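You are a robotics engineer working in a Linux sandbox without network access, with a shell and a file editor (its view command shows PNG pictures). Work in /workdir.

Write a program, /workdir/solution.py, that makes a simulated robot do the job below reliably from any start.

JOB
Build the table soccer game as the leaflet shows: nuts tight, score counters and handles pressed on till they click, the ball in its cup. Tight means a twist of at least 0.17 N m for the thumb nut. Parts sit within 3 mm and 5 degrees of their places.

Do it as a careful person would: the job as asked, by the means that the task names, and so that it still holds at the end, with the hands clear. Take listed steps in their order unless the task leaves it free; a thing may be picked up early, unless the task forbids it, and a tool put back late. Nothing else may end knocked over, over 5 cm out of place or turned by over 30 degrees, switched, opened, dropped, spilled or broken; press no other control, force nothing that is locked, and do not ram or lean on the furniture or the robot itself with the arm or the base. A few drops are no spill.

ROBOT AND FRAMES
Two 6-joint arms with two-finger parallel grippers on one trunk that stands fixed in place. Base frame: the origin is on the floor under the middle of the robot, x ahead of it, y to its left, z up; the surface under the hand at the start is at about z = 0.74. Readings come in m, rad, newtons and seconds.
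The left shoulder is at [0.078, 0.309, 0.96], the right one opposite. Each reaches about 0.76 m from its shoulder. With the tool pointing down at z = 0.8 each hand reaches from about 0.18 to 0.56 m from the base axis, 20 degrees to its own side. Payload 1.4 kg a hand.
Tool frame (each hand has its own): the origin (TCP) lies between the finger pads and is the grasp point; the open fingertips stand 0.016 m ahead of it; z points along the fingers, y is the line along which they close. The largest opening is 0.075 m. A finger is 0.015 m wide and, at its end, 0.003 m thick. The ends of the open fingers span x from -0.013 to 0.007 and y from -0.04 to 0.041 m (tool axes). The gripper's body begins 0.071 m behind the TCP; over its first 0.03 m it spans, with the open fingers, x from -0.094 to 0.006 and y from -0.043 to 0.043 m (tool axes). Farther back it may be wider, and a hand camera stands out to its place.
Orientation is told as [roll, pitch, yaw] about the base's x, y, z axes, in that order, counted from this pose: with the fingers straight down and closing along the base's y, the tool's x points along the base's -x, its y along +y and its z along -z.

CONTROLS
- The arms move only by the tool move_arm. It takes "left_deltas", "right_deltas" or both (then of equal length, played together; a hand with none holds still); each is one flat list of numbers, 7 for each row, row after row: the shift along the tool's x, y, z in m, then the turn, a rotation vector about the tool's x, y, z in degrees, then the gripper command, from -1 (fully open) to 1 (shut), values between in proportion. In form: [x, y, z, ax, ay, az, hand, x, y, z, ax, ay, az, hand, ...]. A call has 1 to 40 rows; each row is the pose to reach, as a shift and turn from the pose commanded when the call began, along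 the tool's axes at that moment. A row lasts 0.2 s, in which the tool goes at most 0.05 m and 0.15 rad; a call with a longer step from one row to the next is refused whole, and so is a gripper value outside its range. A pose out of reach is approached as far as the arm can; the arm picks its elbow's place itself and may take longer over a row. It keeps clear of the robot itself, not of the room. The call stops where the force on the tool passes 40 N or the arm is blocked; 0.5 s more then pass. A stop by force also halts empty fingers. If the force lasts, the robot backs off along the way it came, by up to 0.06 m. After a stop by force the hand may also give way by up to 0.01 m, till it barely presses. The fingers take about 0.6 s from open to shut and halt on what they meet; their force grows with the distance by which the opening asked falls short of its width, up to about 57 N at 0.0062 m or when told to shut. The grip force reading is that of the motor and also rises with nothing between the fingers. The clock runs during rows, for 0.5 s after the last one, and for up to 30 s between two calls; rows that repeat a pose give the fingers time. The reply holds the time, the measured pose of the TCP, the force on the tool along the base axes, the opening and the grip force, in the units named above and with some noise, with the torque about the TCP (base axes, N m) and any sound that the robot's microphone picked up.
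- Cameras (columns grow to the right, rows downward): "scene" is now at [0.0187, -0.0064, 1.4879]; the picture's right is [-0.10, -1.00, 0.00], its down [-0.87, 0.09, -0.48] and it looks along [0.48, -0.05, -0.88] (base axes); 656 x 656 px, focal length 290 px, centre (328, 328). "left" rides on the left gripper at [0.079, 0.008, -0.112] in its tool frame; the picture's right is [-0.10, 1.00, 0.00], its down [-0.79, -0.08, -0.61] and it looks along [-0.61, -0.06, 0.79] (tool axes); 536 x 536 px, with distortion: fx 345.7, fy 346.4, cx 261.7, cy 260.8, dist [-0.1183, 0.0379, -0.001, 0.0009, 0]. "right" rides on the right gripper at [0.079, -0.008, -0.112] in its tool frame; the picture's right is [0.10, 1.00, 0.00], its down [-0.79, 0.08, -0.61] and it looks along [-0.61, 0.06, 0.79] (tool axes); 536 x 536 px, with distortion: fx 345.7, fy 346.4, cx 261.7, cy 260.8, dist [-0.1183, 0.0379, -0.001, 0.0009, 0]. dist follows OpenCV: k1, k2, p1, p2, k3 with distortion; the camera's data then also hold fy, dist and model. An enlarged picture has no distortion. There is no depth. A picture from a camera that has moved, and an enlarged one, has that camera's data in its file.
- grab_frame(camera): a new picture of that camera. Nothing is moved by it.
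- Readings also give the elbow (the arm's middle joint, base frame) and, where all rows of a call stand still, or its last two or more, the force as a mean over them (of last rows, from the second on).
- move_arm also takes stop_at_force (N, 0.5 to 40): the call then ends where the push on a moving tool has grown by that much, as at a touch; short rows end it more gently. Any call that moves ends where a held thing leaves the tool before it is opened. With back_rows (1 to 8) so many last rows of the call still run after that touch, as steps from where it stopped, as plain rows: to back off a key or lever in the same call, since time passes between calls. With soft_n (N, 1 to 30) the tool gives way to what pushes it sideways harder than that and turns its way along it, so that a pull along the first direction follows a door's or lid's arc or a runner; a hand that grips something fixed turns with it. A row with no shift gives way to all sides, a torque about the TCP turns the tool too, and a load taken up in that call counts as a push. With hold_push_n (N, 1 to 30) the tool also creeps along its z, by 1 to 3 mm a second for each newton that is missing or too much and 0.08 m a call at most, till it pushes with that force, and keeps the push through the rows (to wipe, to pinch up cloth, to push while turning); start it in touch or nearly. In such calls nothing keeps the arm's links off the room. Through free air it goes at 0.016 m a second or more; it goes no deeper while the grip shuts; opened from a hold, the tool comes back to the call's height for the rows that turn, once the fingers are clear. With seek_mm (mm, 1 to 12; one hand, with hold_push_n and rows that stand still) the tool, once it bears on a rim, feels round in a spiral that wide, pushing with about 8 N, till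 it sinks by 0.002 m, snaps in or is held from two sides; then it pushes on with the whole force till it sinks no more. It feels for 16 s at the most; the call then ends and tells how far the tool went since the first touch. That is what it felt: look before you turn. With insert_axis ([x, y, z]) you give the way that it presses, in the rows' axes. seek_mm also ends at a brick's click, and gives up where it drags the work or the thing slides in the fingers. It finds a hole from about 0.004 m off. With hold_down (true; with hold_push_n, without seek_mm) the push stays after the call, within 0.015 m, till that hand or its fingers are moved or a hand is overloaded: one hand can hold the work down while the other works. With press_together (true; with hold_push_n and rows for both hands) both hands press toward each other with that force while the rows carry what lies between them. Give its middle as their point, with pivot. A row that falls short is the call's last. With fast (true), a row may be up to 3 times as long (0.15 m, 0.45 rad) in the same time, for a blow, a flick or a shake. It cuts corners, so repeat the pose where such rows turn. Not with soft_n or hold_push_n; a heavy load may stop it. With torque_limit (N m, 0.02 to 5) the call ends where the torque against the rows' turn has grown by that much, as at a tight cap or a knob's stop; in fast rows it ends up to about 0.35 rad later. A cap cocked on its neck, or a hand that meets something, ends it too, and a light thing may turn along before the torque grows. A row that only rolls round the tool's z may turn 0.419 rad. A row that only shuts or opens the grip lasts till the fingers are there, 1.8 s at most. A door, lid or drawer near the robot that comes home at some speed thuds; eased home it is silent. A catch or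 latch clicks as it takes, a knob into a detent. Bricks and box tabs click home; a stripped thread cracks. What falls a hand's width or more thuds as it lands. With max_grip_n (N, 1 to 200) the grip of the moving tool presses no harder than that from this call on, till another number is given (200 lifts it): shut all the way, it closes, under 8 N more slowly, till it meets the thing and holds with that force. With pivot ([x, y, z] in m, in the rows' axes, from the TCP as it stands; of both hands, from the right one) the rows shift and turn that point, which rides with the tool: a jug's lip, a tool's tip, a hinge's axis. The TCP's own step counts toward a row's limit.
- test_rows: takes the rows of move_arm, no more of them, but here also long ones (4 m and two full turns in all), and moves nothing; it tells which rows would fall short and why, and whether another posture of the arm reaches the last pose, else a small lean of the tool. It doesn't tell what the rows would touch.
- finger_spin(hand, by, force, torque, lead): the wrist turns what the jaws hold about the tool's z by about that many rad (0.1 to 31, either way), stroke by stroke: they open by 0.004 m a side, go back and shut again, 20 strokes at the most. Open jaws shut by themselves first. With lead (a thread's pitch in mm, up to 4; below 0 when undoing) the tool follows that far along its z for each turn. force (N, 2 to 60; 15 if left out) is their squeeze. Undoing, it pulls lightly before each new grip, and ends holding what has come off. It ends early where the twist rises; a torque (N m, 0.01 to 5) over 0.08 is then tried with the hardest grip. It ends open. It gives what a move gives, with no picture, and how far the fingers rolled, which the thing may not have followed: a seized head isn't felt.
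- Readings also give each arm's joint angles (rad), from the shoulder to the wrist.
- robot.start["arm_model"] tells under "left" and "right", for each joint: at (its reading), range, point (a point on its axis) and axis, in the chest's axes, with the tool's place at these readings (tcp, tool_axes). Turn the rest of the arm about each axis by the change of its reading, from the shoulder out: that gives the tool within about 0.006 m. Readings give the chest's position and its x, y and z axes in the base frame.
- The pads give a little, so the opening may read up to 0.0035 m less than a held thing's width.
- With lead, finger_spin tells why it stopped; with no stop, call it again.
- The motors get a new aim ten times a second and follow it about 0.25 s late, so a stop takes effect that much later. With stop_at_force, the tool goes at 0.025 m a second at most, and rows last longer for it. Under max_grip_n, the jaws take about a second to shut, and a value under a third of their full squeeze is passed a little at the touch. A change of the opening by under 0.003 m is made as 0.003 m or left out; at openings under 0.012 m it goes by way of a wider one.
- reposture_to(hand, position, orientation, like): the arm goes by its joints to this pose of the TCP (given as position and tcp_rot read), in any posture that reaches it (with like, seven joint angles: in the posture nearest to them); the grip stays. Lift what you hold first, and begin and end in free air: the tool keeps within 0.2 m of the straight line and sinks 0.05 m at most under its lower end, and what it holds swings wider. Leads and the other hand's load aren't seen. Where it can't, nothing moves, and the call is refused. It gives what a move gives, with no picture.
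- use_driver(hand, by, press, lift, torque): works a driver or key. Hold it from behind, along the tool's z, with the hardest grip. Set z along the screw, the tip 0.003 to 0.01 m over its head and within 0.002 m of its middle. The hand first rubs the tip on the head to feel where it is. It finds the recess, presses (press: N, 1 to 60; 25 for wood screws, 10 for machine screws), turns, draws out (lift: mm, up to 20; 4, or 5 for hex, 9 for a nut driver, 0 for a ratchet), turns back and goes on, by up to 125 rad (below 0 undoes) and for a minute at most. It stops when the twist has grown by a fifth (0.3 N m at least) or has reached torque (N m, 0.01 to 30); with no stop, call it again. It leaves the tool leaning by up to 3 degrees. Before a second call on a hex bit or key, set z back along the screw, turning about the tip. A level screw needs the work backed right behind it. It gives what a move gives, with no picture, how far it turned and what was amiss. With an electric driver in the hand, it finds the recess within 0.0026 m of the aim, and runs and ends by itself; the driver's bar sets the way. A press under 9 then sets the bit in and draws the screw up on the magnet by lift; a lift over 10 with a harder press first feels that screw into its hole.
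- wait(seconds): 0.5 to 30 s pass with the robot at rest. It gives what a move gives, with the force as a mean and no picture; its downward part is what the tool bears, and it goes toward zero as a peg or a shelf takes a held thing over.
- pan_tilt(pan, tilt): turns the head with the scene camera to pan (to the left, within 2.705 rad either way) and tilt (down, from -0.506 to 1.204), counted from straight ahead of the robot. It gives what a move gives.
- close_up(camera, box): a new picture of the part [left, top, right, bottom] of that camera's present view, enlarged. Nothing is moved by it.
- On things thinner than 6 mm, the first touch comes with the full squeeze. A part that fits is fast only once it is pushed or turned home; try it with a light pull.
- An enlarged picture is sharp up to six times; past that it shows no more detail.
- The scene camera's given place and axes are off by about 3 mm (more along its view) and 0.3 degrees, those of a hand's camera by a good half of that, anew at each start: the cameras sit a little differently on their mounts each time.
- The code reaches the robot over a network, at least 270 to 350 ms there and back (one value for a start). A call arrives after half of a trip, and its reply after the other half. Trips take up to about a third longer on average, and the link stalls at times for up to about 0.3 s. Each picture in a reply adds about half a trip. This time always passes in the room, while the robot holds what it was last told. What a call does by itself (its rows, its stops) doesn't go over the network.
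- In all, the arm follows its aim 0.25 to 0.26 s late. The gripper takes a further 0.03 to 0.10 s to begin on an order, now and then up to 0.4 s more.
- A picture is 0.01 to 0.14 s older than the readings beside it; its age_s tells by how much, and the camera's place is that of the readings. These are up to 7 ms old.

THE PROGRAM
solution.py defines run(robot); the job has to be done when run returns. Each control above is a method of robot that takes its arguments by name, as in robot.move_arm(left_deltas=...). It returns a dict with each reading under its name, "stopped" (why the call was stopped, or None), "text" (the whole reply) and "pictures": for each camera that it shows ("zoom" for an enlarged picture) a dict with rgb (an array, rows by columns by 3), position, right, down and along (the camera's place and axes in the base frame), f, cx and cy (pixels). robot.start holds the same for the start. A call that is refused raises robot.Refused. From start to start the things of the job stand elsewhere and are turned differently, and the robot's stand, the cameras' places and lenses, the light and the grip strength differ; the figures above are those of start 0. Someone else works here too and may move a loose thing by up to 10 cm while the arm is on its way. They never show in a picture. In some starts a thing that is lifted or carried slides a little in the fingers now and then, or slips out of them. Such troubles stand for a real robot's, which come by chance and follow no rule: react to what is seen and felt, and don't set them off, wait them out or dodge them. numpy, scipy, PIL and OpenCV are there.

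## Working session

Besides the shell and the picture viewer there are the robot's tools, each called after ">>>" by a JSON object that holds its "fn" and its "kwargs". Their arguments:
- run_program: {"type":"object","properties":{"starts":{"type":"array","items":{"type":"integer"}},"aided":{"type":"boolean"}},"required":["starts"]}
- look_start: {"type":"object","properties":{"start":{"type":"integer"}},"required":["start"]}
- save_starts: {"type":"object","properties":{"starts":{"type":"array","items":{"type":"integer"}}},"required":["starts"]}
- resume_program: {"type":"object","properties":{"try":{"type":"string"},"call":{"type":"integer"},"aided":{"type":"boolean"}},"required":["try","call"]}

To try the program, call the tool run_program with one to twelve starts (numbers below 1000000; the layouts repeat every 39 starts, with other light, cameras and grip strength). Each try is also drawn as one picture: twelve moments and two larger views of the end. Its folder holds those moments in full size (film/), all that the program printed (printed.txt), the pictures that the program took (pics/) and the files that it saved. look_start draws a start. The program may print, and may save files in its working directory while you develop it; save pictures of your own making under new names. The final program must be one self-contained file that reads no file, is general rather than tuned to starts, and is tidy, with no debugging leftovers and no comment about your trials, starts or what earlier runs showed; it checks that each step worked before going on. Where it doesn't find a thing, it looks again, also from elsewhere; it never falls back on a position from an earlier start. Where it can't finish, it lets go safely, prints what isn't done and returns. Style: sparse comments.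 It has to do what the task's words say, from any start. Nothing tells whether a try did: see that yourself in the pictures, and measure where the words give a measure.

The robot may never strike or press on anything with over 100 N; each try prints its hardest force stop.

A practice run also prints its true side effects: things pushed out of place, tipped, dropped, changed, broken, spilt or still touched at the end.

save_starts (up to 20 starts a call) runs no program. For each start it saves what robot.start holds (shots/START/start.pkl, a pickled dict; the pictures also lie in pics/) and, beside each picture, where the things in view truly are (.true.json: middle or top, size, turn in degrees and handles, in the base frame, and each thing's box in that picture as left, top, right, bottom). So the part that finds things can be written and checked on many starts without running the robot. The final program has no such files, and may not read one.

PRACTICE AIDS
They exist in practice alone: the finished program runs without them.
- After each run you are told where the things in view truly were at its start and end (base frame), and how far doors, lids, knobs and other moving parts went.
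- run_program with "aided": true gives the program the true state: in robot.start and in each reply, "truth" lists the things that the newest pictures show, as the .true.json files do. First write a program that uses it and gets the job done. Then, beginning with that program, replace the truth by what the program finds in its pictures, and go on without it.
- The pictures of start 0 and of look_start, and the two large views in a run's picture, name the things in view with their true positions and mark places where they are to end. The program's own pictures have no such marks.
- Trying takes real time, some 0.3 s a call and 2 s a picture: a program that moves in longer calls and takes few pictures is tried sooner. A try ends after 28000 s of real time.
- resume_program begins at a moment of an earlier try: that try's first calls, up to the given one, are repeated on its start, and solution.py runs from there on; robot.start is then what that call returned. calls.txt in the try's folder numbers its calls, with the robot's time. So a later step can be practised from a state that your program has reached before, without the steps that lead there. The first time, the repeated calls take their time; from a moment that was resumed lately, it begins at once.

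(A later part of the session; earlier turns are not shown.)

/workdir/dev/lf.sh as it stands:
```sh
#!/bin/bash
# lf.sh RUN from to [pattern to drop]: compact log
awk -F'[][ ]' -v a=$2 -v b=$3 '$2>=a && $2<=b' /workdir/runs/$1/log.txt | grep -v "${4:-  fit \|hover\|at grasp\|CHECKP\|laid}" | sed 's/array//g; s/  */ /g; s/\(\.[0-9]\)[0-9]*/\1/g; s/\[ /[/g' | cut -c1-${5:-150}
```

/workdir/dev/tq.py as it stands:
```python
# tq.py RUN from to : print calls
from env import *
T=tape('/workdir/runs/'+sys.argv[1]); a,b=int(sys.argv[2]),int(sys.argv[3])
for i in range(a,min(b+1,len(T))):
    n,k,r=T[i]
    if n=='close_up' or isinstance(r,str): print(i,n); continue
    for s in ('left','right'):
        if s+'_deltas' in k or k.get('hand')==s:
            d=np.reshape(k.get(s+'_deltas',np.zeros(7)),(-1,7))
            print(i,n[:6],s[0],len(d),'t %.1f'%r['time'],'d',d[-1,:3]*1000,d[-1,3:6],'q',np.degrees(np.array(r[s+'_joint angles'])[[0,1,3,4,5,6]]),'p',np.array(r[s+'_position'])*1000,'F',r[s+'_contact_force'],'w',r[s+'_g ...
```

View /workdir/runs/042_start10/film.png

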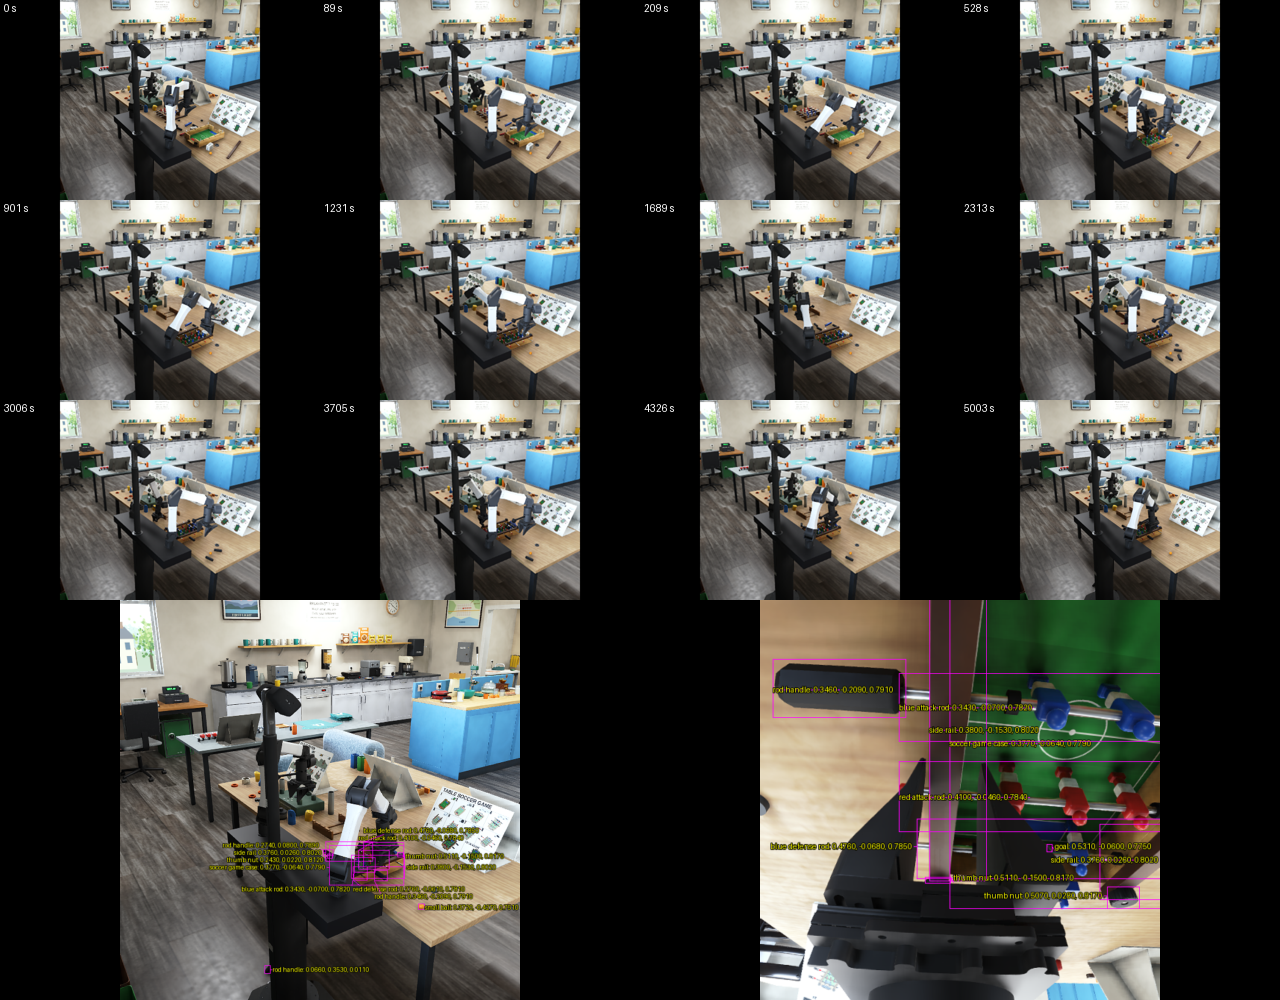

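```bash
cd /workdir/dev; ./lf.sh 042_start10 1004 1014 'CHECKP' 150; OMP_NUM_THREADS=1 python3 tq.py 042_start10 1006 1012 | cut -c1-220; echo; ./lf.sh 042_start4 95 236 'hover\|CHECKP\|peck\|slide\|fit case' 130 | head -70
```

```text
[1006 2228s] tow red score counter right [408.5 -63.4 770.1] 15.0 [-58.7 180.7 0. ]
[1008 2237s] fit red score counter [0. 0. 0. 0. 0. 0.] 0.0 = 0.0 0.5 0
[1008 2237s] fit red score counter [0. 0. 0. 0. 0. 0.] 0.0 = 0.0 0.5 0
[1011 2244s] heard thud
[1014 2248s] offer red score counter [408.3 -46.7 746.9 ] -87 0.4 False
[1014 2248s] found red score counter [408.3 -46.7 746.9 ] -87 0.4
[1014 2248s] tow red score counter right [409.2 -63.5 770.5] 15.0 [-58.7 180.7 0. ]
1006 move_a r 5 t 2227.9 d [-23.13  -0.5  -35.1 ] [ 0.7  -0.3  -0.46] q [-25.78  37.99 100.9   33.29  58.9  -67.09] p [ 446.  -430.   785.2] F [0.5, 0.6, -1.5] w 0.0745 
1007 move_a r 21 t 2237.4 d [-165.48  282.07  122.85] [ -2.69  24.1  -46.02] q [ 37.99  35.41 101.18  33.17  92.07 -51.62] p [400.3 -85.8 798.5] F [0.8, -0.5, 1.6] w 0.0 
1008 close_up
1009 move_a r 11 t 2241.3 d [   7.81   -4.16 -115.41] [-11.79 -15.59   1.63] q [ 28.71  24.58  94.82  55.12  75.4  -58.9 ] p [ 385.  -115.7  886.8] F [0.5, -0.5, -4.2] w 0.0574 
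1010 close_up
1011 move_a r 8 t 2244.5 d [140.57   9.69 -65.53] [-1.54 15.4   0.12] q [ 13.12  16.27  99.41  67.09  84.4  -76.49] p [ 376.1 -253.7  918.2] F [1.8, 0.5, 0.4] w 0.0743 
1012 close_up

[95 216s] fit goal [-0.7 0.1 0.2 0.2 -0.2 -0.9] 0.6 = 0.5 0.6 124
[95 216s] fit goal [-0.3 0.3 0.7 0.2 -0.3 -0.9 ] 0.6 = 0.5 0.6 125
[98 222s] fit goal [-0.6 -0.0 0.2 0.1 -0.7 -1.1] 0.6 = 0.5 0.6 120
[98 222s] fit goal [0.1 -0.0 0.1 -0.0 -0.5 -0.2] 0.6 = 0.5 0.6 120
[101 227s] fit goal [-0.0 -0.6 0.4 -1.5 -1.7 0.1] 0.7 = 0.5 0.6 113
[107 237s] fit goal [-0.9 -0.2 0.2 0.5 0.4 -0.4] 0.8 = 0.6 0.9 140
[107 237s] fit goal [-0.9 -0.2 0.4 0.5 0.5 -0.4] 0.8 = 0.6 0.9 141
[107 237s] seated goal [-0.9 -0.2 0.2 0.5 0.4 -0.4] 0.8
[107 237s] DONE goal
[107 237s] stand goal 7.4 [365. -190.] 15 [1258.8 0.0]
[107 237s] route case 1 hops 2.0 right 4 checks [365. -190.] tilts 0.0 0.0
[114 263s] at grasp [0.8 0.3 0.6 0.2 0.0 0.0]
[116 266s] width 11.7 15.0 [0.5 -0.1 0.7 0.2 0.0 -0.0]
[134 294s] case off [-7.6 0.6 0. 0. 0. -0.0]
[134 294s] tow goal right [610.6 -364.4 797.2] 15.0 [-50. 0. 0.]
[136 303s] fit goal [0.8 -1.8 1.0 0.2 -0.9 -0.7 ] 0.7 = 0.6 0.9 86
[139 312s] towed [-12.1 42.2 20.9 -8.5 -2.7 0.3]
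[146 322s] offer goal [590.7 -357.3 755. ] 15 0.2 False
[146 322s] found goal [590.7 -357.3 755. ] 15 0.2
[146 322s] tow goal right [591.1 -351.6 786.7 ] 15.0 [-24.2 17.6 0. ]
[148 336s] fit goal [-3.4 -3.9 1.9 -0.5 0.0 0.5] 0.8 = 0.6 0.8 62
[151 344s] towed [0.9 -10.1 3.6 1.9 0.1 -0.5]
[158 354s] offer goal [562.8 -343.7 755. ] 15 0.3 False
[158 354s] found goal [562.8 -343.7 755. ] 15 0.3
[158 354s] tow goal right [561.7 -349.1 786.5 ] 15.0 [15. 25.9 0. ]
[160 367s] fit goal [-0.6 1.1 -0.8 -0.0 0.2 -0.1] 0.7 = 0.5 0.9 83
[163 374s] towed [-12.8 11.7 13.3 -2. -2.7 -0.5]
[172 387s] offer goal [573.8 -319.0 755. ] 15 0.2 False
[172 387s] found goal [573.8 -319.0 755. ] 15 0.2
[172 387s] tow goal right [574.1 -324.7 786.3] 15.0 [-20.0 -22.2 0. ]
[174 396s] fit goal [1.0 1.4 -0.9 0.0 -0.9 0. ] 0.8 = 0.6 0.8 114
[177 403s] towed [-2.3 38.5 16.7 -6.9 -1.1 1.6]
[184 414s] offer goal [516.9 -334.1 755. ] 13 0.3 False
[184 414s] found goal [516.9 -334.1 755. ] 13 0.3
[184 414s] TROUBLE it cannot be brought to its place
[186 422s] stand goal 7.5 [370. -180.] 30 [4.0 0.2]
[186 422s] route case 1 hops 2.0 right 4 checks [370. -180.] tilts 0.0 0.0
[193 445s] at grasp [0.9 1.5 -0.3 -0.2 0.0 -0.2]
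[195 448s] width 11.7 15.0 [1.0 0.6 -0.0 0.0 -0.0 -0.0]
[210 470s] case off [-8.6 -0.8 0. 0. 0. -0.0]
[210 470s] TROUBLE it cannot be brought to its place
[212 474s] stand goal 7.8 [365. -150.] 18 [4.2 0.4]
[212 474s] route case 1 hops 2.0 right 4 checks [365. -150.] tilts 0.0 0.0
[219 496s] at grasp [0.0 0.3 0.2 -0.0 0.2 -0.4]
[221 498s] width 11.7 15.0 [0.0 -0.0 0.4 0.1 0.2 -0.2]
[236 522s] case off [-7.2 -1.9 0. 0. 0. 0.1]
[236 522s] TROUBLE it cannot be brought to its place
```

```bash
cd /workdir/dev; ./lf.sh 042_start2 0 2000 'xx' 110 | grep "found \|tow\|stand\|case off" | head -50; ./lf.sh 042_start12 325 375 'hover\|CHECKP\|peck\|slide\|fit case' 130;  ./lf.sh 042_start14 368 420 'hover\|CHECKP\|peck\|slide\|fit case' 130
```

```text
[67 145s] found handle [461.1 68.3] 18 0.6
[67 145s] found handle [388.4 82.4] -3 0.5
[67 145s] found side rail [442.5 -400.0] 2 0.5
[67 145s] found red score counter [344.9 -26.5] 89 0.5
[67 145s] found thumb nut [606.9 153.7] 0 0.5
[67 145s] found handle [322.8 67.1 ] 3 0.5
[67 145s] found thumb nut [473.2 -13.4] 0 0.5
[67 145s] found handle [247.1 69.7] 154 0.5
[67 145s] found ring [457.7 -305.1] 0 0.5
[67 145s] found thumb nut [415.7 184.0] 0 0.5
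[67 145s] found goal [261.6 -322.8] -25 0.4
[67 145s] found thumb nut [301.6 247.0] 0 0.4
[67 145s] found side rail [409.9 289.2] 1 0.3
[67 145s] found goal [369.2 -336.2] -38 0.3
[67 145s] found blue score counter [490.0 194.2] -53 0.3
[94 208s] stand goal 8.2 [365. -190.] 18 [13279.3 0.0]
[138 302s] case off [-2.0 -1.1 0. 0. 0. 0.1]
[371 810s] found side rail [246.4 303.4 746. ] 90 0.5
[768 1638s] stand thumb nut 35.5 [410. -270.] 15 [714.8 0.1]
[794 1699s] case off [-4.3 0.6 0. 0. 0. 0.0]
[1065 2251s] stand handle of the red attack rod 34.7 [375. -40.] 0 [53.0 0.0]
[1162 2482s] case off [0.8 -3.2 0. 0. 0. 0.4]
[1325 2821s] found handle [411.9 -506.6 750.0] 92 0.5
[1503 3194s] stand ball 0.3 [460. -30.] 12 [19.1 0. ]
[1530 3250s] case off [3.7 -0.3 0. 0. 0. 0.5]
[1563 3316s] found ball [393.5 -466.7 750.8] 0 0.2
[326 722s] fit blue attack rod [0.1 -1.7 -0.4 -0.3 0.2 0.0] 0.6 = 0.6 0.4 150
[326 722s] fit blue attack rod [0.0 -0.0 -0.0 0.0 -0.0 0.0] 0.6 = 0.6 0.4 151
[331 727s] fit blue attack rod [0.1 -0.2 -0.0 0.2 3.5 0.0] 0.8 = 0.7 0.6 268
[331 727s] fit blue attack rod [0.1 -0.2 -0.0 0.2 3.5 0.0] 0.8 = 0.7 0.6 268
[331 727s] seated blue attack rod [0.1 -0.2 -0.0 0.2 3.5 0.0] 0.8
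[331 727s] DONE blue attack rod
[331 727s] route side rail 2 hops 7.7 left 64 checks [355. 225.] tilts 7.0 7.0
[331 727s] route side rail 1 hops 2.9 right 6 checks [434.6 -253.6] tilts 0.0 0.0
[333 734s] fit side rail [0.9 -2.8 -0.3 -0.0 0.0 -0.5] 0.7 = 0.5 0.9 66
[336 740s] fit side rail [0.8 2.7 0.2 0.3 0.0 0.2] 0.8 = 0.6 0.9 96
[337 746s] at grasp [0.1 -0.4 -0.7 0.3 -0.0 0.0]
[339 748s] width 16.9 18.0 [0.4 0.1 -0.4 0.2 0.0 -0.0]
[340 750s] STOPPED move_arm stopped in row 6 (right hand): the held thing left the tool; the commanded pose is now the measured on
[342 752s] TROUBLE the side rail was dropped
[354 769s] offer side rail [550.8 -338.8 746. ] 3 0.5 False
[354 769s] found side rail [550.8 -338.8 746. ] 3 0.5
[356 774s] route side rail 2 hops 7.7 left 36 checks [355. 225.] tilts 7.0 7.0
[356 774s] route side rail 1 hops 2.9 right 6 checks [432.3 -251.5] tilts 0.0 0.0
[358 779s] fit side rail [-2.3 -1.9 -0.2 -0. -0.0 -0.2] 0.7 = 0.5 0.9 67
[361 784s] fit side rail [0.4 3.2 0.2 0.6 0.0 0.2] 0.8 = 0.6 0.9 97
[362 790s] at grasp [0.1 -0.3 0.2 -0.1 -0.0 0.0]
[364 793s] width 16.9 18.0 [0.0 -0.4 0.1 -0.0 -0.0 -0.0]
[367 797s] fit side rail [-0.1 0.3 -0.8 -0.0 0.1 0.2] 0.8 = 0.7 0.9 98
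[370 802s] fit side rail [-0.1 0.2 -0.7 -0.0 0.1 0.1] 0.8 = 0.7 0.9 101
[373 808s] fit side rail [-0.2 0.3 -1.1 -0.0 0.3 0.1] 0.8 = 0.7 0.9 99
[369 828s] fit blue attack rod [-0.0 -0.6 -1.8 0.5 0.8 0.4] 0.8 = 0.7 0.7 150
[374 834s] fit blue attack rod [0.5 -0.9 -0.0 -0.1 0.1 -0.0] 0.8 = 0.7 0.7 310
[374 834s] fit blue attack rod [0.8 -0.9 -0.2 -0.2 -1.6 -0.0] 0.8 = 0.7 0.7 268
[374 834s] seated blue attack rod [0.5 -0.9 -0.0 -0.1 0.1 -0.0] 0.8
[374 834s] DONE blue attack rod
[374 834s] route side rail 1 hops 2.8 right 6 checks [336.7 -104.6] tilts 0.0 0.0
[374 834s] route side rail 1 hops 3.1 left 6 checks [336.7 -104.6] tilts 0.0 0.0
[376 842s] fit side rail [1.1 -2.2 -1.3 -0. -0.5 -0.2] 0.9 = 0.8 0.9 104
[379 848s] fit side rail [1.0 2.6 -0.3 0.0 0.2 0.4] 0.8 = 0.7 0.9 106
[380 854s] at grasp [-0.2 0.4 0.1 0.2 0.1 0.2]
[382 856s] width 16.9 18.0 [0.1 0.0 0.0 0.2 0.2 0.1]
[383 857s] STOPPED move_arm stopped in row 5 (right hand): the held thing left the tool; the commanded pose is now the measured on
[385 859s] TROUBLE the side rail was dropped
[395 872s] offer side rail [413.0 -393.5 746. ] 3 0.4 False
[395 872s] found side rail [413.0 -393.5 746. ] 3 0.4
[397 877s] route side rail 1 hops 3.1 left 6 checks [332.3 -103.9] tilts 0.0 0.0
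[397 877s] route side rail 1 hops 2.8 right 6 checks [332.3 -103.9] tilts 0.0 0.0
[400 885s] fit side rail [-0. -2.6 -0. -0.0 0. 0.1] 0.0 = 0.0 0.0 10
[400 885s] fit side rail [-0. 15.0 -1.2 -0.0 0.0 0.1] 0.4 = 0.2 0.5 26
[406 894s] offer side rail [474.2 268.9 746. ] 0 0.3 False
[414 911s] offer side rail [474.2 268.9 746. ] 0 0.3 False
[414 911s] found side rail [474.2 268.9 746. ] 0 0.3
[414 911s] route side rail 1 hops 2.8 right 6 checks [332.3 -103.9] tilts 0.0 0.0
[414 911s] route side rail 2 hops 6.7 left 82 checks [565. 255.] tilts 15.0 15.0
[417 922s] fit side rail [2.6 -0.3 -0.8 -0.0 0.1 -0.4] 0.9 = 0.8 0.9 101
[420 928s] fit side rail [0.6 0.0 -0.8 -0.0 0.0 0.0] 0.8 = 0.7 0.9 74
```

```bash
cd /workdir; wc -l src/*; ls dev; ls | head -50
```

```text
    71 src/a_base.py
    48 src/a_kin.py
    87 src/b_solid.py
    76 src/c_parts.py
    65 src/c_tints.py
   129 src/c_types.py
   198 src/d_fit.py
   303 src/e_arm.py
    80 src/f_calib.py
    82 src/g_find.py
   302 src/h_scene.py
   198 src/i_plan.py
   349 src/j_hands.py
   409 src/k_job.py
  2397 total
_cfg.py
ba.py
ba2.py
build.py
cal1.py
cal2.py
casefit.py
casefit2.py
ck.py
det.py
dr.sh
dry.py
e1.py
e2.py
e3.py
e4.py
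env.py
faces.py
final.py
fric.py
fv.py
go.py
kin0.py
kinfit.py
kinfit0.py
lay.py
layouts.pkl
lf.sh
lg.sh
mont.py
mosaic.py
p_goal.py
p_rod.py
p_small.py
pfit.py
plot.py
pm.py
rec.py
recal.py
rp.py
sights.pkl
sights.py
sub.py
t.py
t2.py
t3.py
t4.py
t5.py
t6.py
t7.py
tq.py
vm.py
vt.py
x0.py
x1.py
x2.py
x3.py
x4.py
x5.py
x6.py
x7.py
x8.py
dev
pics
runs
shots
solution.py
src
start0
```

```bash
cd /workdir; cat src/a_base.py src/a_kin.py src/b_solid.py
```

```text
"""Builds the table soccer game with two arms, guided by the hand cameras."""
import contextlib
import functools
import itertools

import cv2
import numpy as np
from scipy.spatial.transform import Rotation

MM = 1e-3
TABLE = 0.74
X, Y, Z = np.eye(3)
DOWN = np.diag([-1.0, 1.0, -1.0])
norm = np.linalg.norm
rad = np.radians


# ---------------------------------------------------------------- frames

def turn(w):
    return cv2.Rodrigues(np.asarray(w, float))[0]


def rotvec(R):
    return Rotation.from_matrix(R).as_rotvec()


def frame(p=(0, 0, 0), R=None):
    T = np.eye(4)
    T[:3, 3] = p
    if R is not None:
        T[:3, :3] = R
    return T


def flat(x, y, yaw, z=TABLE):
    return frame((x, y, z), turn(Z * yaw))


def inv(T):
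    return frame(-T[:3, :3].T @ T[:3, 3], T[:3, :3].T)


def put(T, P):
    return np.asarray(P, float) @ T[:3, :3].T + T[:3, 3]


def shifted(T, d):
    return frame(T[:3, 3] + d, T[:3, :3])


def nudge(T, v):
    return T @ frame(v[:3], turn(v[3:]))


def gap(A, B):
    """The shift and turn, in A's axes, that lead from A to B."""
    D = inv(A) @ B
    return np.r_[D[:3, 3], rotvec(D[:3, :3])]


def yaw_of(T):
    return np.arctan2(T[1, 0], T[0, 0])


def wrap(a):
    return (a + np.pi) % (2 * np.pi) - np.pi


def unit(v):
    return v / np.maximum(norm(v, axis=-1, keepdims=True), 1e-12)


# ---------------------------------------------------------------- arm geometry

BASE = {"left": np.array([0.06, 0.3, 0.96]), "right": np.array([0.06, -0.3, 0.96])}
SHOULDER, UPPER, FORE, BEND, WRIST = 0.02, 0.264, 0.2522, 0.24, 0.0738
HAND = np.array([0.0443, 0.0, 0.1664])
LOW = np.array([-2.5, -1.53, BEND, -1.535, -1.535, -2.059])
HIGH = np.array([2.5, 2.05, 3.05, 1.535, 1.535, 2.059])


def joints(side, T):
    """Joint angles for tool poses; the elbow's falls below its limit where they are out of reach."""
    R = T[..., :3, :3]
    d = T[..., :3, 3] - R @ HAND - BASE[side]
    a = np.arctan2(d[..., 1], d[..., 0])
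    ca, sa = np.cos(a)[..., None], np.sin(a)[..., None]
    R = R @ DOWN
    m0, m1, m2 = ca * R[..., 0, :] + sa * R[..., 1, :], ca * R[..., 1, :] - sa * R[..., 0, :], R[..., 2, :]
    pitch = np.arctan2(m0[..., 2], m2[..., 2])
    r = np.hypot(d[..., 0], d[..., 1]) - SHOULDER + WRIST * np.sin(pitch)
    z = d[..., 2] + WRIST * np.cos(pitch)
    k = (r * r + z * z - UPPER ** 2 - FORE ** 2) / (2 * UPPER * FORE)
    e = np.arccos(np.clip(k, -1, 1))
    lift = np.arctan2(r, z) - np.arctan2(FORE * np.sin(e), UPPER + FORE * np.cos(e))
    return np.stack([a, lift, e + BEND - np.maximum(k - 1, 0), np.pi + pitch - lift - e - BEND,
                     -np.arcsin(np.clip(m1[..., 2], -1, 1)), np.arctan2(m1[..., 0], m1[..., 1])], -1)


def links(side, q):
    """The joints' axes and places, and the tool's pose."""
    A = turn(Z * q[0])
    out, across = A[:, 0], A[:, 1]
    shoulder = BASE[side] + SHOULDER * out
    elbow = shoulder + UPPER * (np.sin(q[1]) * out + np.cos(q[1]) * Z)
    fore = q[1] + q[2] - BEND
    wrist = elbow + FORE * (np.sin(fore) * out + np.cos(fore) * Z)
    P = A @ turn(Y * (q[1] + q[2] + q[3] - np.pi))
    centre = wrist - WRIST * P[:, 2]
    R = P @ turn(X * q[4]) @ turn(Z * q[5]) @ DOWN
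    axes = np.array([Z, across, across, across, P[:, 0], -R[:, 2]])
    return axes, np.array([BASE[side], shoulder, elbow, wrist, centre, centre]), frame(centre + R @ HAND, R)


def weight_torques(axes, at, T):
    masses = [(1, 1.2, (at[1] + at[2]) / 2), (2, 1.0, (at[2] + at[3]) / 2), (3, 0.8, (at[3] + at[4]) / 2),
              (5, 0.8, put(T, (-0.04, 0, -0.11)))]
    return sum(np.sum(np.cross(p - at, -9.8 * m * Z) * axes, 1) * (np.arange(6) <= i) for i, m, p in masses)


# ---------------------------------------------------------------- solid models (dimensions in mm)

def box(x0, x1, y0, y1, z0, z1):
    return np.array([[(x0, y0, z), (x1, y0, z), (x1, y1, z), (x0, y1, z)] for z in (z0, z1)], float)


def lathe(profile, at=(0, 0, 0), axis=2, sides=16):
    """A convex body of revolution from (height, radius) pairs."""
    a = (np.arange(sides) + 0.5) * 2 * np.pi / sides
    rings = np.array([np.c_[r * np.cos(a), r * np.sin(a), np.full(sides, h)] for h, r in profile])
    return np.roll(rings, axis - 2, axis=2) + at


def circle(r, at=(0, 0, 0), axis=2, sides=24):
    ring = lathe([(0, r)], at, axis, sides)[0]
    return list(zip(ring, np.roll(ring, -1, 0)))


def outline(*corners):
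    return list(zip(corners[:-1], corners[1:]))


class Body:
    """Convex solids, with sample points on their edges and on marks drawn on them."""

    def __init__(self, solids, marks=(), stripes=(), step=4.0):
        self.solids = [np.asarray(s, float) * MM for s in solids]
        planes, self.first, edges = [], [], []
        for s in self.solids:
            mid, nxt = s.mean((0, 1)), np.roll(s, -1, 1)
            side = unit(np.cross(nxt[1:] - s[:-1], s[1:] - nxt[:-1]))
            side *= np.sign(np.sum(side * (s[:-1] + nxt[1:] - 2 * mid), -1))[..., None]
            caps = [unit(np.cross(r[1] - r[0], r[2] - r[0])) for r in (s[0], s[-1])]
            caps = [n * np.sign(n @ (r[0] - mid)) for n, r in zip(caps, (s[0], s[-1]))]
            normals = np.r_[side.reshape(-1, 3), caps]
            self.first.append(sum(map(len, planes)))
            planes.append(np.c_[normals, -(s.reshape(-1, 3) @ normals.T).max(0)])
            bands = [np.tile(caps[0], (s.shape[1], 1)), *side, np.tile(caps[1], (s.shape[1], 1))]
            for i, ring in enumerate(s):
                edges += zip(ring, nxt[i], bands[i], bands[i + 1], itertools.repeat(0))
                if i:
                    edges += zip(s[i - 1], ring, bands[i], np.roll(bands[i], 1, 0), itertools.repeat(0))
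        self.planes = np.concatenate(planes)
        for kind, lines in ((1, marks), (2, stripes)):
            edges += [(np.array(a) * MM, np.array(b) * MM, Z, Z, kind) for a, b in lines]
        rows = []
        for a, b, n1, n2, kind in edges:
            n = int(norm(b - a) / (step * MM) + 0.613) or 1
            rows += [np.r_[a + (b - a) * (i + 0.5) / n, unit(b - a), n1, n2, kind, norm(b - a) / n]
                     for i in range(n)]
        rows = np.array(rows)
        p, n1, n2 = rows[:, :3], rows[:, 6:9], rows[:, 9:12]
        covered = self.inside(p + (n1 - n2) * 2e-4) != self.inside(p + (n2 - n1) * 2e-4)
        buried = self.inside(p + (n1 + n2) * 2e-4)
        square = np.abs(np.sum(n1 * n2, 1)) < 0.1
        rows = rows[(rows[:, 12] > 0) | ~(buried | (covered & square))]
        self.p, self.dir, self.n1, self.n2 = (rows[:, i:i + 3] for i in (0, 3, 6, 9))
        self.kind, self.length = rows[:, 12].astype(int), rows[:, 13]
        self.sharp = np.sum(self.n1 * self.n2, 1) < 0.3
        self.corners = np.concatenate([s.reshape(-1, 3) for s in self.solids])
        self.low, self.high = self.corners.min(0), self.corners.max(0)

    def distance(self, P):
        """A lower bound of each point's distance from the body; negative inside."""
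        s = P @ self.planes[:, :3].T + self.planes[:, 3]
        return np.maximum.reduceat(s, self.first, 1).min(1)

    def inside(self, P):
        return self.distance(P) < 0

    def hides(self, P, eye, grow):
        sp = (P @ self.planes[:, :3].T + (self.planes[:, 3] - grow)).astype(np.float32)
        se = (self.planes[:, :3] @ eye + self.planes[:, 3] - grow).astype(np.float32)
        t = sp / (sp - se + 1e-12)
        enter = np.where(sp > 0, np.where(se > 0, 2, t), 0)
        leave = np.where((se > 0) & (sp <= 0), t, 1)
        return (np.maximum.reduceat(enter, self.first, 1) < np.minimum.reduceat(leave, self.first, 1)).any(1)

    def seen(self, eye):
        """The samples that form a visible edge from this eye point, and which of them are outlines."""
        v = eye - self.p
        f1, f2 = np.sum(v * self.n1, 1) > 0, np.sum(v * self.n2, 1) > 0
        i = np.flatnonzero((f1 != f2) | (self.sharp & f1) | (self.kind > 0))
        i = i[~self.hides(self.p[i], eye, -0.15 * MM)]
        return i, (f1 != f2)[i]
```

```bash
cd /workdir; cat src/c_parts.py src/c_tints.py src/c_types.py
```

```text
@functools.lru_cache(None)
def hand_at(width, camera=True):
    """Fingers, gripper body and camera in the tool's frame, at this opening."""
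    solids = [box(-96, 6, -45, 45, -100, -62), box(-78, -10, -34, 34, -240, -100)]
    solids += [box(-10, 98, -24, 24, -134, -98)] * camera
    for s in (1, -1):
        def ring(z, x0, x1, thick):
            inner, outer = s * width / 2, s * (width / 2 + thick)
            return [(x0, inner, z), (x1, inner, z), (x1, outer, z), (x0, outer, z)]
        solids += [[ring(16, -12, 2, 3), ring(-25, -52, 4, 16)],
                   [ring(-25, -52, 4, 16), ring(-48, -96, 5, 26), ring(-71, -96, 6, 26)]]
    return Body(solids, step=10)


def sphere(r, at, sides=16):
    return lathe([(r * np.sin(a), r * np.cos(a)) for a in np.linspace(-1.35, 1.35, sides // 2)], at, sides=sides)


def slotted_wall(span, slots, bottom, top):
    cuts = [-span] + [x + e * 3.8 for x in slots for e in (-1, 1)] + [span]
    return [box(-span, span, 83, 95, 0, bottom)] + [box(a, b, 83, 95, bottom, top) for a, b in zip(cuts[::2], cuts[1::2])]


def mirrored(solids, *axes):
    for axis in axes:
        solids = solids + [np.asarray(s) * (1 - 2 * np.eye(3)[axis]) for s in solids]
    return solids


FEET = 4
SLOTS = (-100, -34, 34, 100)
CUP = (-163.8, -68)
MEN = {2: (-28, 28), 3: (-46, 0, 46)}


def case_body():
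    z = 10.2
    solids = [box(-150, 150, -83, 83, 0, 10), lathe([(28, 12.8), (35.7, 12.8)], (*CUP, 0))]
    solids += mirrored(slotted_wall(150, SLOTS, 47, 54), 1)
    solids += mirrored([box(150, 172.5, -40, 40, 0, 10), box(172.5, 175.5, -40, 40, 0, 17.5)], 0)
    solids += mirrored([box(138, 150, 31, 83, 0, 54), lathe([(54, 3), (76.5, 3), (78, 2)], (132, 89, 0), sides=12),
                        lathe([(54, 2.3), (62, 1.5)], (144, 42, 0), sides=12)], 0, 1)
    marks = circle(7.9, (*CUP, 35.7))
    stripes = outline((132, 76.7, z), (-132, 76.7, z), (-132, -76.7, z), (132, -76.7, z), (132, 76.7, z))
    stripes += [((0, -76.7, z), (0, 76.7, z))] + circle(24.4, (0, 0, z), sides=48)
    for s in (1, -1):
        stripes += outline((s * 132, 39.5, z), (s * 99.9, 39.5, z), (s * 99.9, -39.5, z), (s * 132, -39.5, z))
        marks += [((s * 138, -83, z), (s * 138, 83, z)), ((-138, s * 83, z), (138, s * 83, z))]
    feet = box(-100, 100, -60, 60, 0, FEET)
    return Body([s + Z * FEET for s in solids] + [feet], marks + Z * FEET, stripes + Z * FEET)


def goal_body():
    solids = [box(12, 15, -27.2, 27.2, 0, 40), box(-15, 12, -27.2, 27.2, 37, 40), box(-15, -12, -27.2, 27.2, 30, 37)]
    solids += mirrored([box(-15, 15, 27.2, 30, 0, 40), box(-2, 1.2, 30, 36, 0, 40)], 1)
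    net = outline(*[(x, y, 40.2) for x, y in ((-9.6, 22.8), (9.6, 22.8), (9.6, -22.8), (-9.6, -22.8), (-9.6, 22.8))])
    return Body([s - [0, 0, 20] for s in solids], np.array(net) - [0, 0, 20], step=3)


def rod_solids(men):
    """The coloured solids and the others; the bare end points along y."""
    painted = [lathe([(-122, 4), (-113, 4)], axis=1, sides=12)]
    plain = [lathe([(-113, 3), (149.5, 3)], axis=1, sides=12)] + mirrored([lathe([(63, 6), (69, 6)], axis=1, sides=12)], 1)
    for y in MEN[men]:
        painted += [box(-4.9, 4.9, y - 7.3, y + 7.3, -11.7, 6.9), sphere(5, (0, y, 13), 10),
                    box(-3.7, 3.7, y - 5.6, y + 5.6, -35.6, -30)]
        plain += [box(-3.8, 3.8, y - 5.5, y + 5.5, -30, -11.7)]
    return painted, plain


def counter_solids():
    painted = [box(-6.9, 6.9, -49.9, 49.9, 0, 9.8)] + mirrored([box(-4.7, 4.7, 31.3, 35.4, 9.8, 24)], 1)
    beads = [lathe([(-3, 4.6), (-1.5, 5.9), (1.5, 5.9), (3, 4.6)], (0, 7.5 * i, 17.5), 1, 10) for i in range(-2, 3)]
    return painted + beads[::2], beads[1::2]
# ---------------------------------------------------------------- colours, each from 0 to 1

WOOD = np.float32([170, 141, 109])


def above(x, level, soft):
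    return np.clip((x - level) / soft + 0.5, 0, 1)


def below(x, level, soft):
    return above(level, x, soft)


def ratios(c):
    r, g, b = np.moveaxis(np.float32(c) + 6, -1, 0)
    return np.log(r / g), np.log(g / b), np.maximum(np.maximum(r, g), b) - 6


def green(c):
    rg, gb, light = ratios(c)
    return below(rg, -0.2, 0.1) * above(gb, 0.1, 0.1) * above(light, 35, 10)


def red(c):
    rg, gb, light = ratios(c)
    return above(rg, 0.65, 0.2) * above(rg - 2 * gb, 0.2, 0.2) * above(light, 55, 20)


def blue(c):
    rg, gb, light = ratios(c)
    return below(rg + gb, -0.4, 0.2) * below(gb, -0.2, 0.1) * above(light, 45, 20)


def dark(c):
    rg, gb, light = ratios(c)
    grey = below(np.abs(rg + gb), 0.3, 0.15) * below(np.abs(rg), 0.2, 0.1)
    return np.maximum(grey * below(light, 120, 30), below(light, 40, 16) * below(np.abs(rg), 0.3, 0.1))


def white(c):
    rg, gb, light = ratios(c)
    return above(light, 115, 40) * below(np.abs(rg + gb), 0.26, 0.12) * below(np.abs(rg), 0.17, 0.08)


def brown(c):
    rg, gb, light = ratios(c)
    return above(rg - gb, 0.03, 0.07) * above(rg, 0.18, 0.08) * below(rg, 0.7, 0.2) * below(light, 148, 24)


def orange(c):
    rg, gb, light = ratios(c)
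    return above(gb, 0.65, 0.25) * above(rg, 0.2, 0.1) * above(light, 120, 40)


def wood(c):
    rg, gb, light = ratios(c)
    hue = below(np.abs(rg - 0.17), 0.2, 0.05) * below(np.abs(gb - 0.24), 0.23, 0.05) * above(gb - rg, -0.06, 0.04)
    return hue * above(light, 85, 20)


def bare(raw, levelled):
    (rg, gb, light), (raw_rg, raw_gb, raw_light) = ratios(levelled), ratios(raw)
    return (np.abs(rg - 0.2) < 0.1) & (np.abs(gb - 0.28) < 0.15) & (light > 115) & (raw_rg + raw_gb > 0.23) & (raw_light > 90)




# ---------------------------------------------------------------- kinds of things

CELL, CORNER, GRID = 0.0025, np.array([0.1, -0.7]), (300, 570)
CELLS = np.stack(np.meshgrid(*map(np.arange, GRID), indexing="ij"), -1) * CELL + CORNER
GROUND = np.dstack([CELLS, np.full(GRID, TABLE)])
HALF = {axis: turn(np.pi * v) for axis, v in zip("xyz", (X, Y, Z))}


TILTS = (-45, -35, -25, -15, -7, 0, 7, 15, 22, 28, 33)


def grasps(point, across, width, bite=4.0, cost=0.0, down=-Z, tilts=TILTS):
    """Tool poses in a body's frame that pinch it at a point, leaning away from the camera by each tilt."""
    found = []
    for y, tilt in itertools.product((across, -across), rad(tilts)):
        R = np.transpose([np.cross(y, down), y, down]) @ turn(Y * tilt)
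        tip = np.array([-5 - 7 * np.clip(tilt / 0.5, -1, 1), 0, 16])
        sink = bite - (7 - abs(tip[0] + 5)) * abs(np.sin(tilt))
        found.append((frame((np.array(point) + down * sink - R @ tip) * MM, R), width * MM, cost))
    return found


def all_round(width, bite):
    return [g for a in range(0, 180, 15) for g in grasps((0, 0, 0), turn(Z * rad(a))[:, 0], width, bite)]


class Kind:
    """A body, its coloured patches, the ways it can lie and be gripped, and the turns that leave it the same."""

    def __init__(self, name, body, patches, rests=((0, 0, 0),), twins=(), yaws=24, grips=(), squeeze=30, poises=((0, 0, 0),)):
        self.name, self.body, self.yaws, self.squeeze = name, body, yaws, squeeze
        self.patches = [(tint, body.solids if solids is None else [s * MM for s in solids]) for tint, solids in patches]
        self.tint = self.patches[0][0] if patches[0][1] is None else None
        self.paint = body if self.tint else Body(patches[0][1], step=100)
        mixes = [np.random.default_rng(0).dirichlet(np.full(s.size // 3, 6 / s.size), 200 // len(self.patches[0][1]))
                 @ s.reshape(-1, 3) for s in self.patches[0][1]]
        self.dots = np.concatenate(mixes)
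        self.twins = [np.eye(4)] + [frame(R=R) for R in twins]
        self.rests, self.poises = ([frame(Z * -(body.corners @ turn(rad(w))[2]).min(), turn(rad(w))) for w in turns]
                                   for turns in (rests, poises))
        self.radius = norm(body.corners, axis=1).max()
        grips = [g for g in grips if hand_at(round(g[1] / MM) + 1).distance(put(inv(g[0]), body.p)).min() > 0]
        self.grasps, self.widths, self.costs = (np.array([g[i] for g in grips]) for i in range(3))

    def settled(self, T):
        """The nearest pose in which it lies on the table."""
        rest = max((rest @ S for rest in self.rests for S in self.twins), key=lambda rest: rest[2, :3] @ T[2, :3])
        R = T[:3, :3] @ rest[:3, :3].T
        return flat(*T[:2, 3], np.arctan2(R[1, 0] - R[0, 1], R[0, 0] + R[1, 1])) @ rest

    def headings(self, rest):
        up = self.rests[rest][2, :3]
        repeats = sum(np.allclose(S[:3, :3] @ up, up) for S in self.twins)
        return np.arange(max(self.yaws // repeats, 1)) * 2 * np.pi / self.yaws

    @functools.lru_cache(600)
    def stencils(self, rest, yaw):
        """For each colour: its height, and weights that favour it on the body and not beside it."""
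        T, half, result = flat(0, 0, yaw, 0) @ self.rests[rest], int(self.radius / CELL) + 5, []
        for tint, solids in self.patches:
            mask, solids = np.zeros((2 * half + 1,) * 2, np.uint8), [put(T, s.reshape(-1, 3)) for s in solids]
            for s in solids:
                cv2.fillConvexPoly(mask, cv2.convexHull(np.int32((s[:, 1::-1] / CELL + half) * 8)), 1, shift=3)
            band = cv2.dilate(mask, np.ones((7, 7))) - cv2.dilate(mask, np.ones((3, 3)))
            level = 0.75 * np.median([s[:, 2].max() for s in solids]) + 0.25 * min(s[:, 2].min() for s in solids)
            result.append((tint, round(level / 0.005) * 0.005, np.float32(mask / mask.sum() - 0.8 * band / band.sum()) / len(self.patches)))
        return result


def rod_kind(team, men):
    painted, plain = rod_solids(men)
    grips = [g for y in MEN[men] for g in grasps((0, y, 0), X, 10, 4, abs(y - 10) / 100)]
    grips += [g for y in np.convolve(MEN[men], [0.5, 0.5], "valid") for down in (X, -X) for g in grasps((0, y, 0), Z, 6, 3.5, 0.5, down)]
    return Kind(f"{team.__name__} {'attack' if men == 3 else 'defense'} rod", Body(painted + plain),
                [(team, painted)], [(0, 86, 0), (0, -86, 0), (0, 0, 0)], yaws=120, grips=grips)


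def counter_kind(team):
    painted, plain = counter_solids()
    grips = grasps((0, 0, 6), X, 13.8, 3.5)
    grips += [g for y in (-33, 0, 33) for g in grasps((0, y, 11.8), Z, 23.7, 4, abs(y) / 100, X)]
    for T, width, cost in grasps((0, 0, 0), Y, 70.8, 0, 1.5, X, (-45, -38, -30, 30, 38, 45)):
        tips = put(T, np.array([(-12, 0, 16), (2, 0, 16)]) * MM)
        if T[2, 2] < 0:
            grips.append((shifted(T, [5.3 * MM - tips[:, 0].max(), 0, 11.8 * MM - tips[:, 2].min()]), width, cost))
    body = Body(painted + plain, [e for y in (42, -42) for z in (-0.1, 9.9) for e in circle(3.1, (0, y, z))], step=3)
    return Kind(f"{team.__name__} score counter", body, [(team, painted)], [(0, 90, 0), (0, 0, 0)], [HALF["z"]], 48, grips, 50,
                [(0, lean, 0) for lean in (0, 90, 12, 20, 27)])


def rack_kinds():
    walls = mirrored(slotted_wall(90, RACKED, 42, 49), 1) + mirrored([box(31, 40, -83, 83, 0, 7)], 0)
    rods = [[[s + [x, 0, 45] for s in group] for group in rod_solids(men)] for x, men in zip(RACKED, (3, 2, 2, 3))]
    full = Body(walls + [s for rod in rods for group in rod for s in group], step=5)
    patches = [(blue, rods[0][0] + rods[1][0]), (red, rods[2][0] + rods[3][0])]
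    return Kind("rack", Body(walls), patches), Kind("rack", full, patches, yaws=60)


RACKED = (-67.5, -22.5, 22.5, 67.5)
SPUN = [turn(Z * rad(a)) for a in range(15, 360, 15)]
RACK, FULL_RACK = rack_kinds()
PITCH = [box(-98, 98, -42, 42, 14.1, 14.4)] + mirrored([box(-138, 138, 42, 83, 14.1, 14.4)], 1)
CASE = Kind("case", case_body(), [(green, PITCH), (red, [box(-132, -100, -39, 39, 13, 14)]),
                                  (blue, [box(100, 132, -39, 39, 13, 14)])], yaws=60, squeeze=57,
            grips=[g for x, y, z in itertools.product((-67, 0, 67), (-89, 89), (34, 52))
                   for g in grasps((x, y, z), Y, 15, 8, abs(x) / 200 + (z - 34) / 30, tilts=TILTS[2:-2])])
GOAL = Kind("goal", goal_body(), [(white, None)], [(0, 0, 0), (0, 90, 0), (0, -90, 0), (180, 0, 0)],
            grips=grasps((0, 0, 12), X, 30, 6), squeeze=20)
RODS = [rod_kind(blue, 3), rod_kind(blue, 2), rod_kind(red, 2), rod_kind(red, 3)]
RAIL = Kind("side rail", Body([box(-150, 150, -9, 9, -6, 6)],
                              [e for x in (132, -132) for z in (6.05, -6.05) for e in circle(3.7, (x, 0, z))]),
            [(brown, None)], twins=HALF.values(), yaws=90, squeeze=57,
            grips=[(G, width, (x / 130) ** 2 + 1.5 * (x * G[0, 0] < 40))
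                   for x in (-100, -68, -34, 0, 34, 68, 100) for G, width, _ in grasps((x, 0, 0), Y, 18, 4)])
NUT = Kind("thumb nut", Body([lathe([(-6, 11.6), (-5, 12.3), (4.5, 12.3), (6, 11)], sides=24)],
                             circle(3.35, (0, 0, 6.05)) + circle(3.35, (0, 0, -6.05)), step=2),
           [(dark, None)], twins=SPUN, yaws=1, grips=all_round(24.6, 3.5))
RING = Kind("ring", Body([lathe([(-5, 16.5), (5, 16.5)], sides=24)], circle(8, (0, 0, 5.05)), step=2), [(dark, None)], yaws=1)
HANDLE = Kind("handle", Body([lathe([(-31, 8.6), (-27.7, 10.84), (27.7, 10.84), (31, 8.6)], axis=1, sides=8)],
                             circle(3.1, (0, -31.05, 0), 1), step=2),
              [(dark, None)], squeeze=57, grips=grasps((0, 0, 0), X, 20, 7) + grasps((0, 0, 0), Y, 62, 7, 0.6))
COUNTERS = [counter_kind(red), counter_kind(blue)]
BALL = Kind("ball", Body([sphere(11.1, (0, 0, 0), 24)], step=2), [(orange, None)], twins=SPUN, yaws=1,
            grips=all_round(22, 5), squeeze=15)
LOOSE = {GOAL: 2, RAIL: 2, HANDLE: 4, NUT: 4, RING: 1, BALL: 1, COUNTERS[0]: 1, COUNTERS[1]: 1}
```

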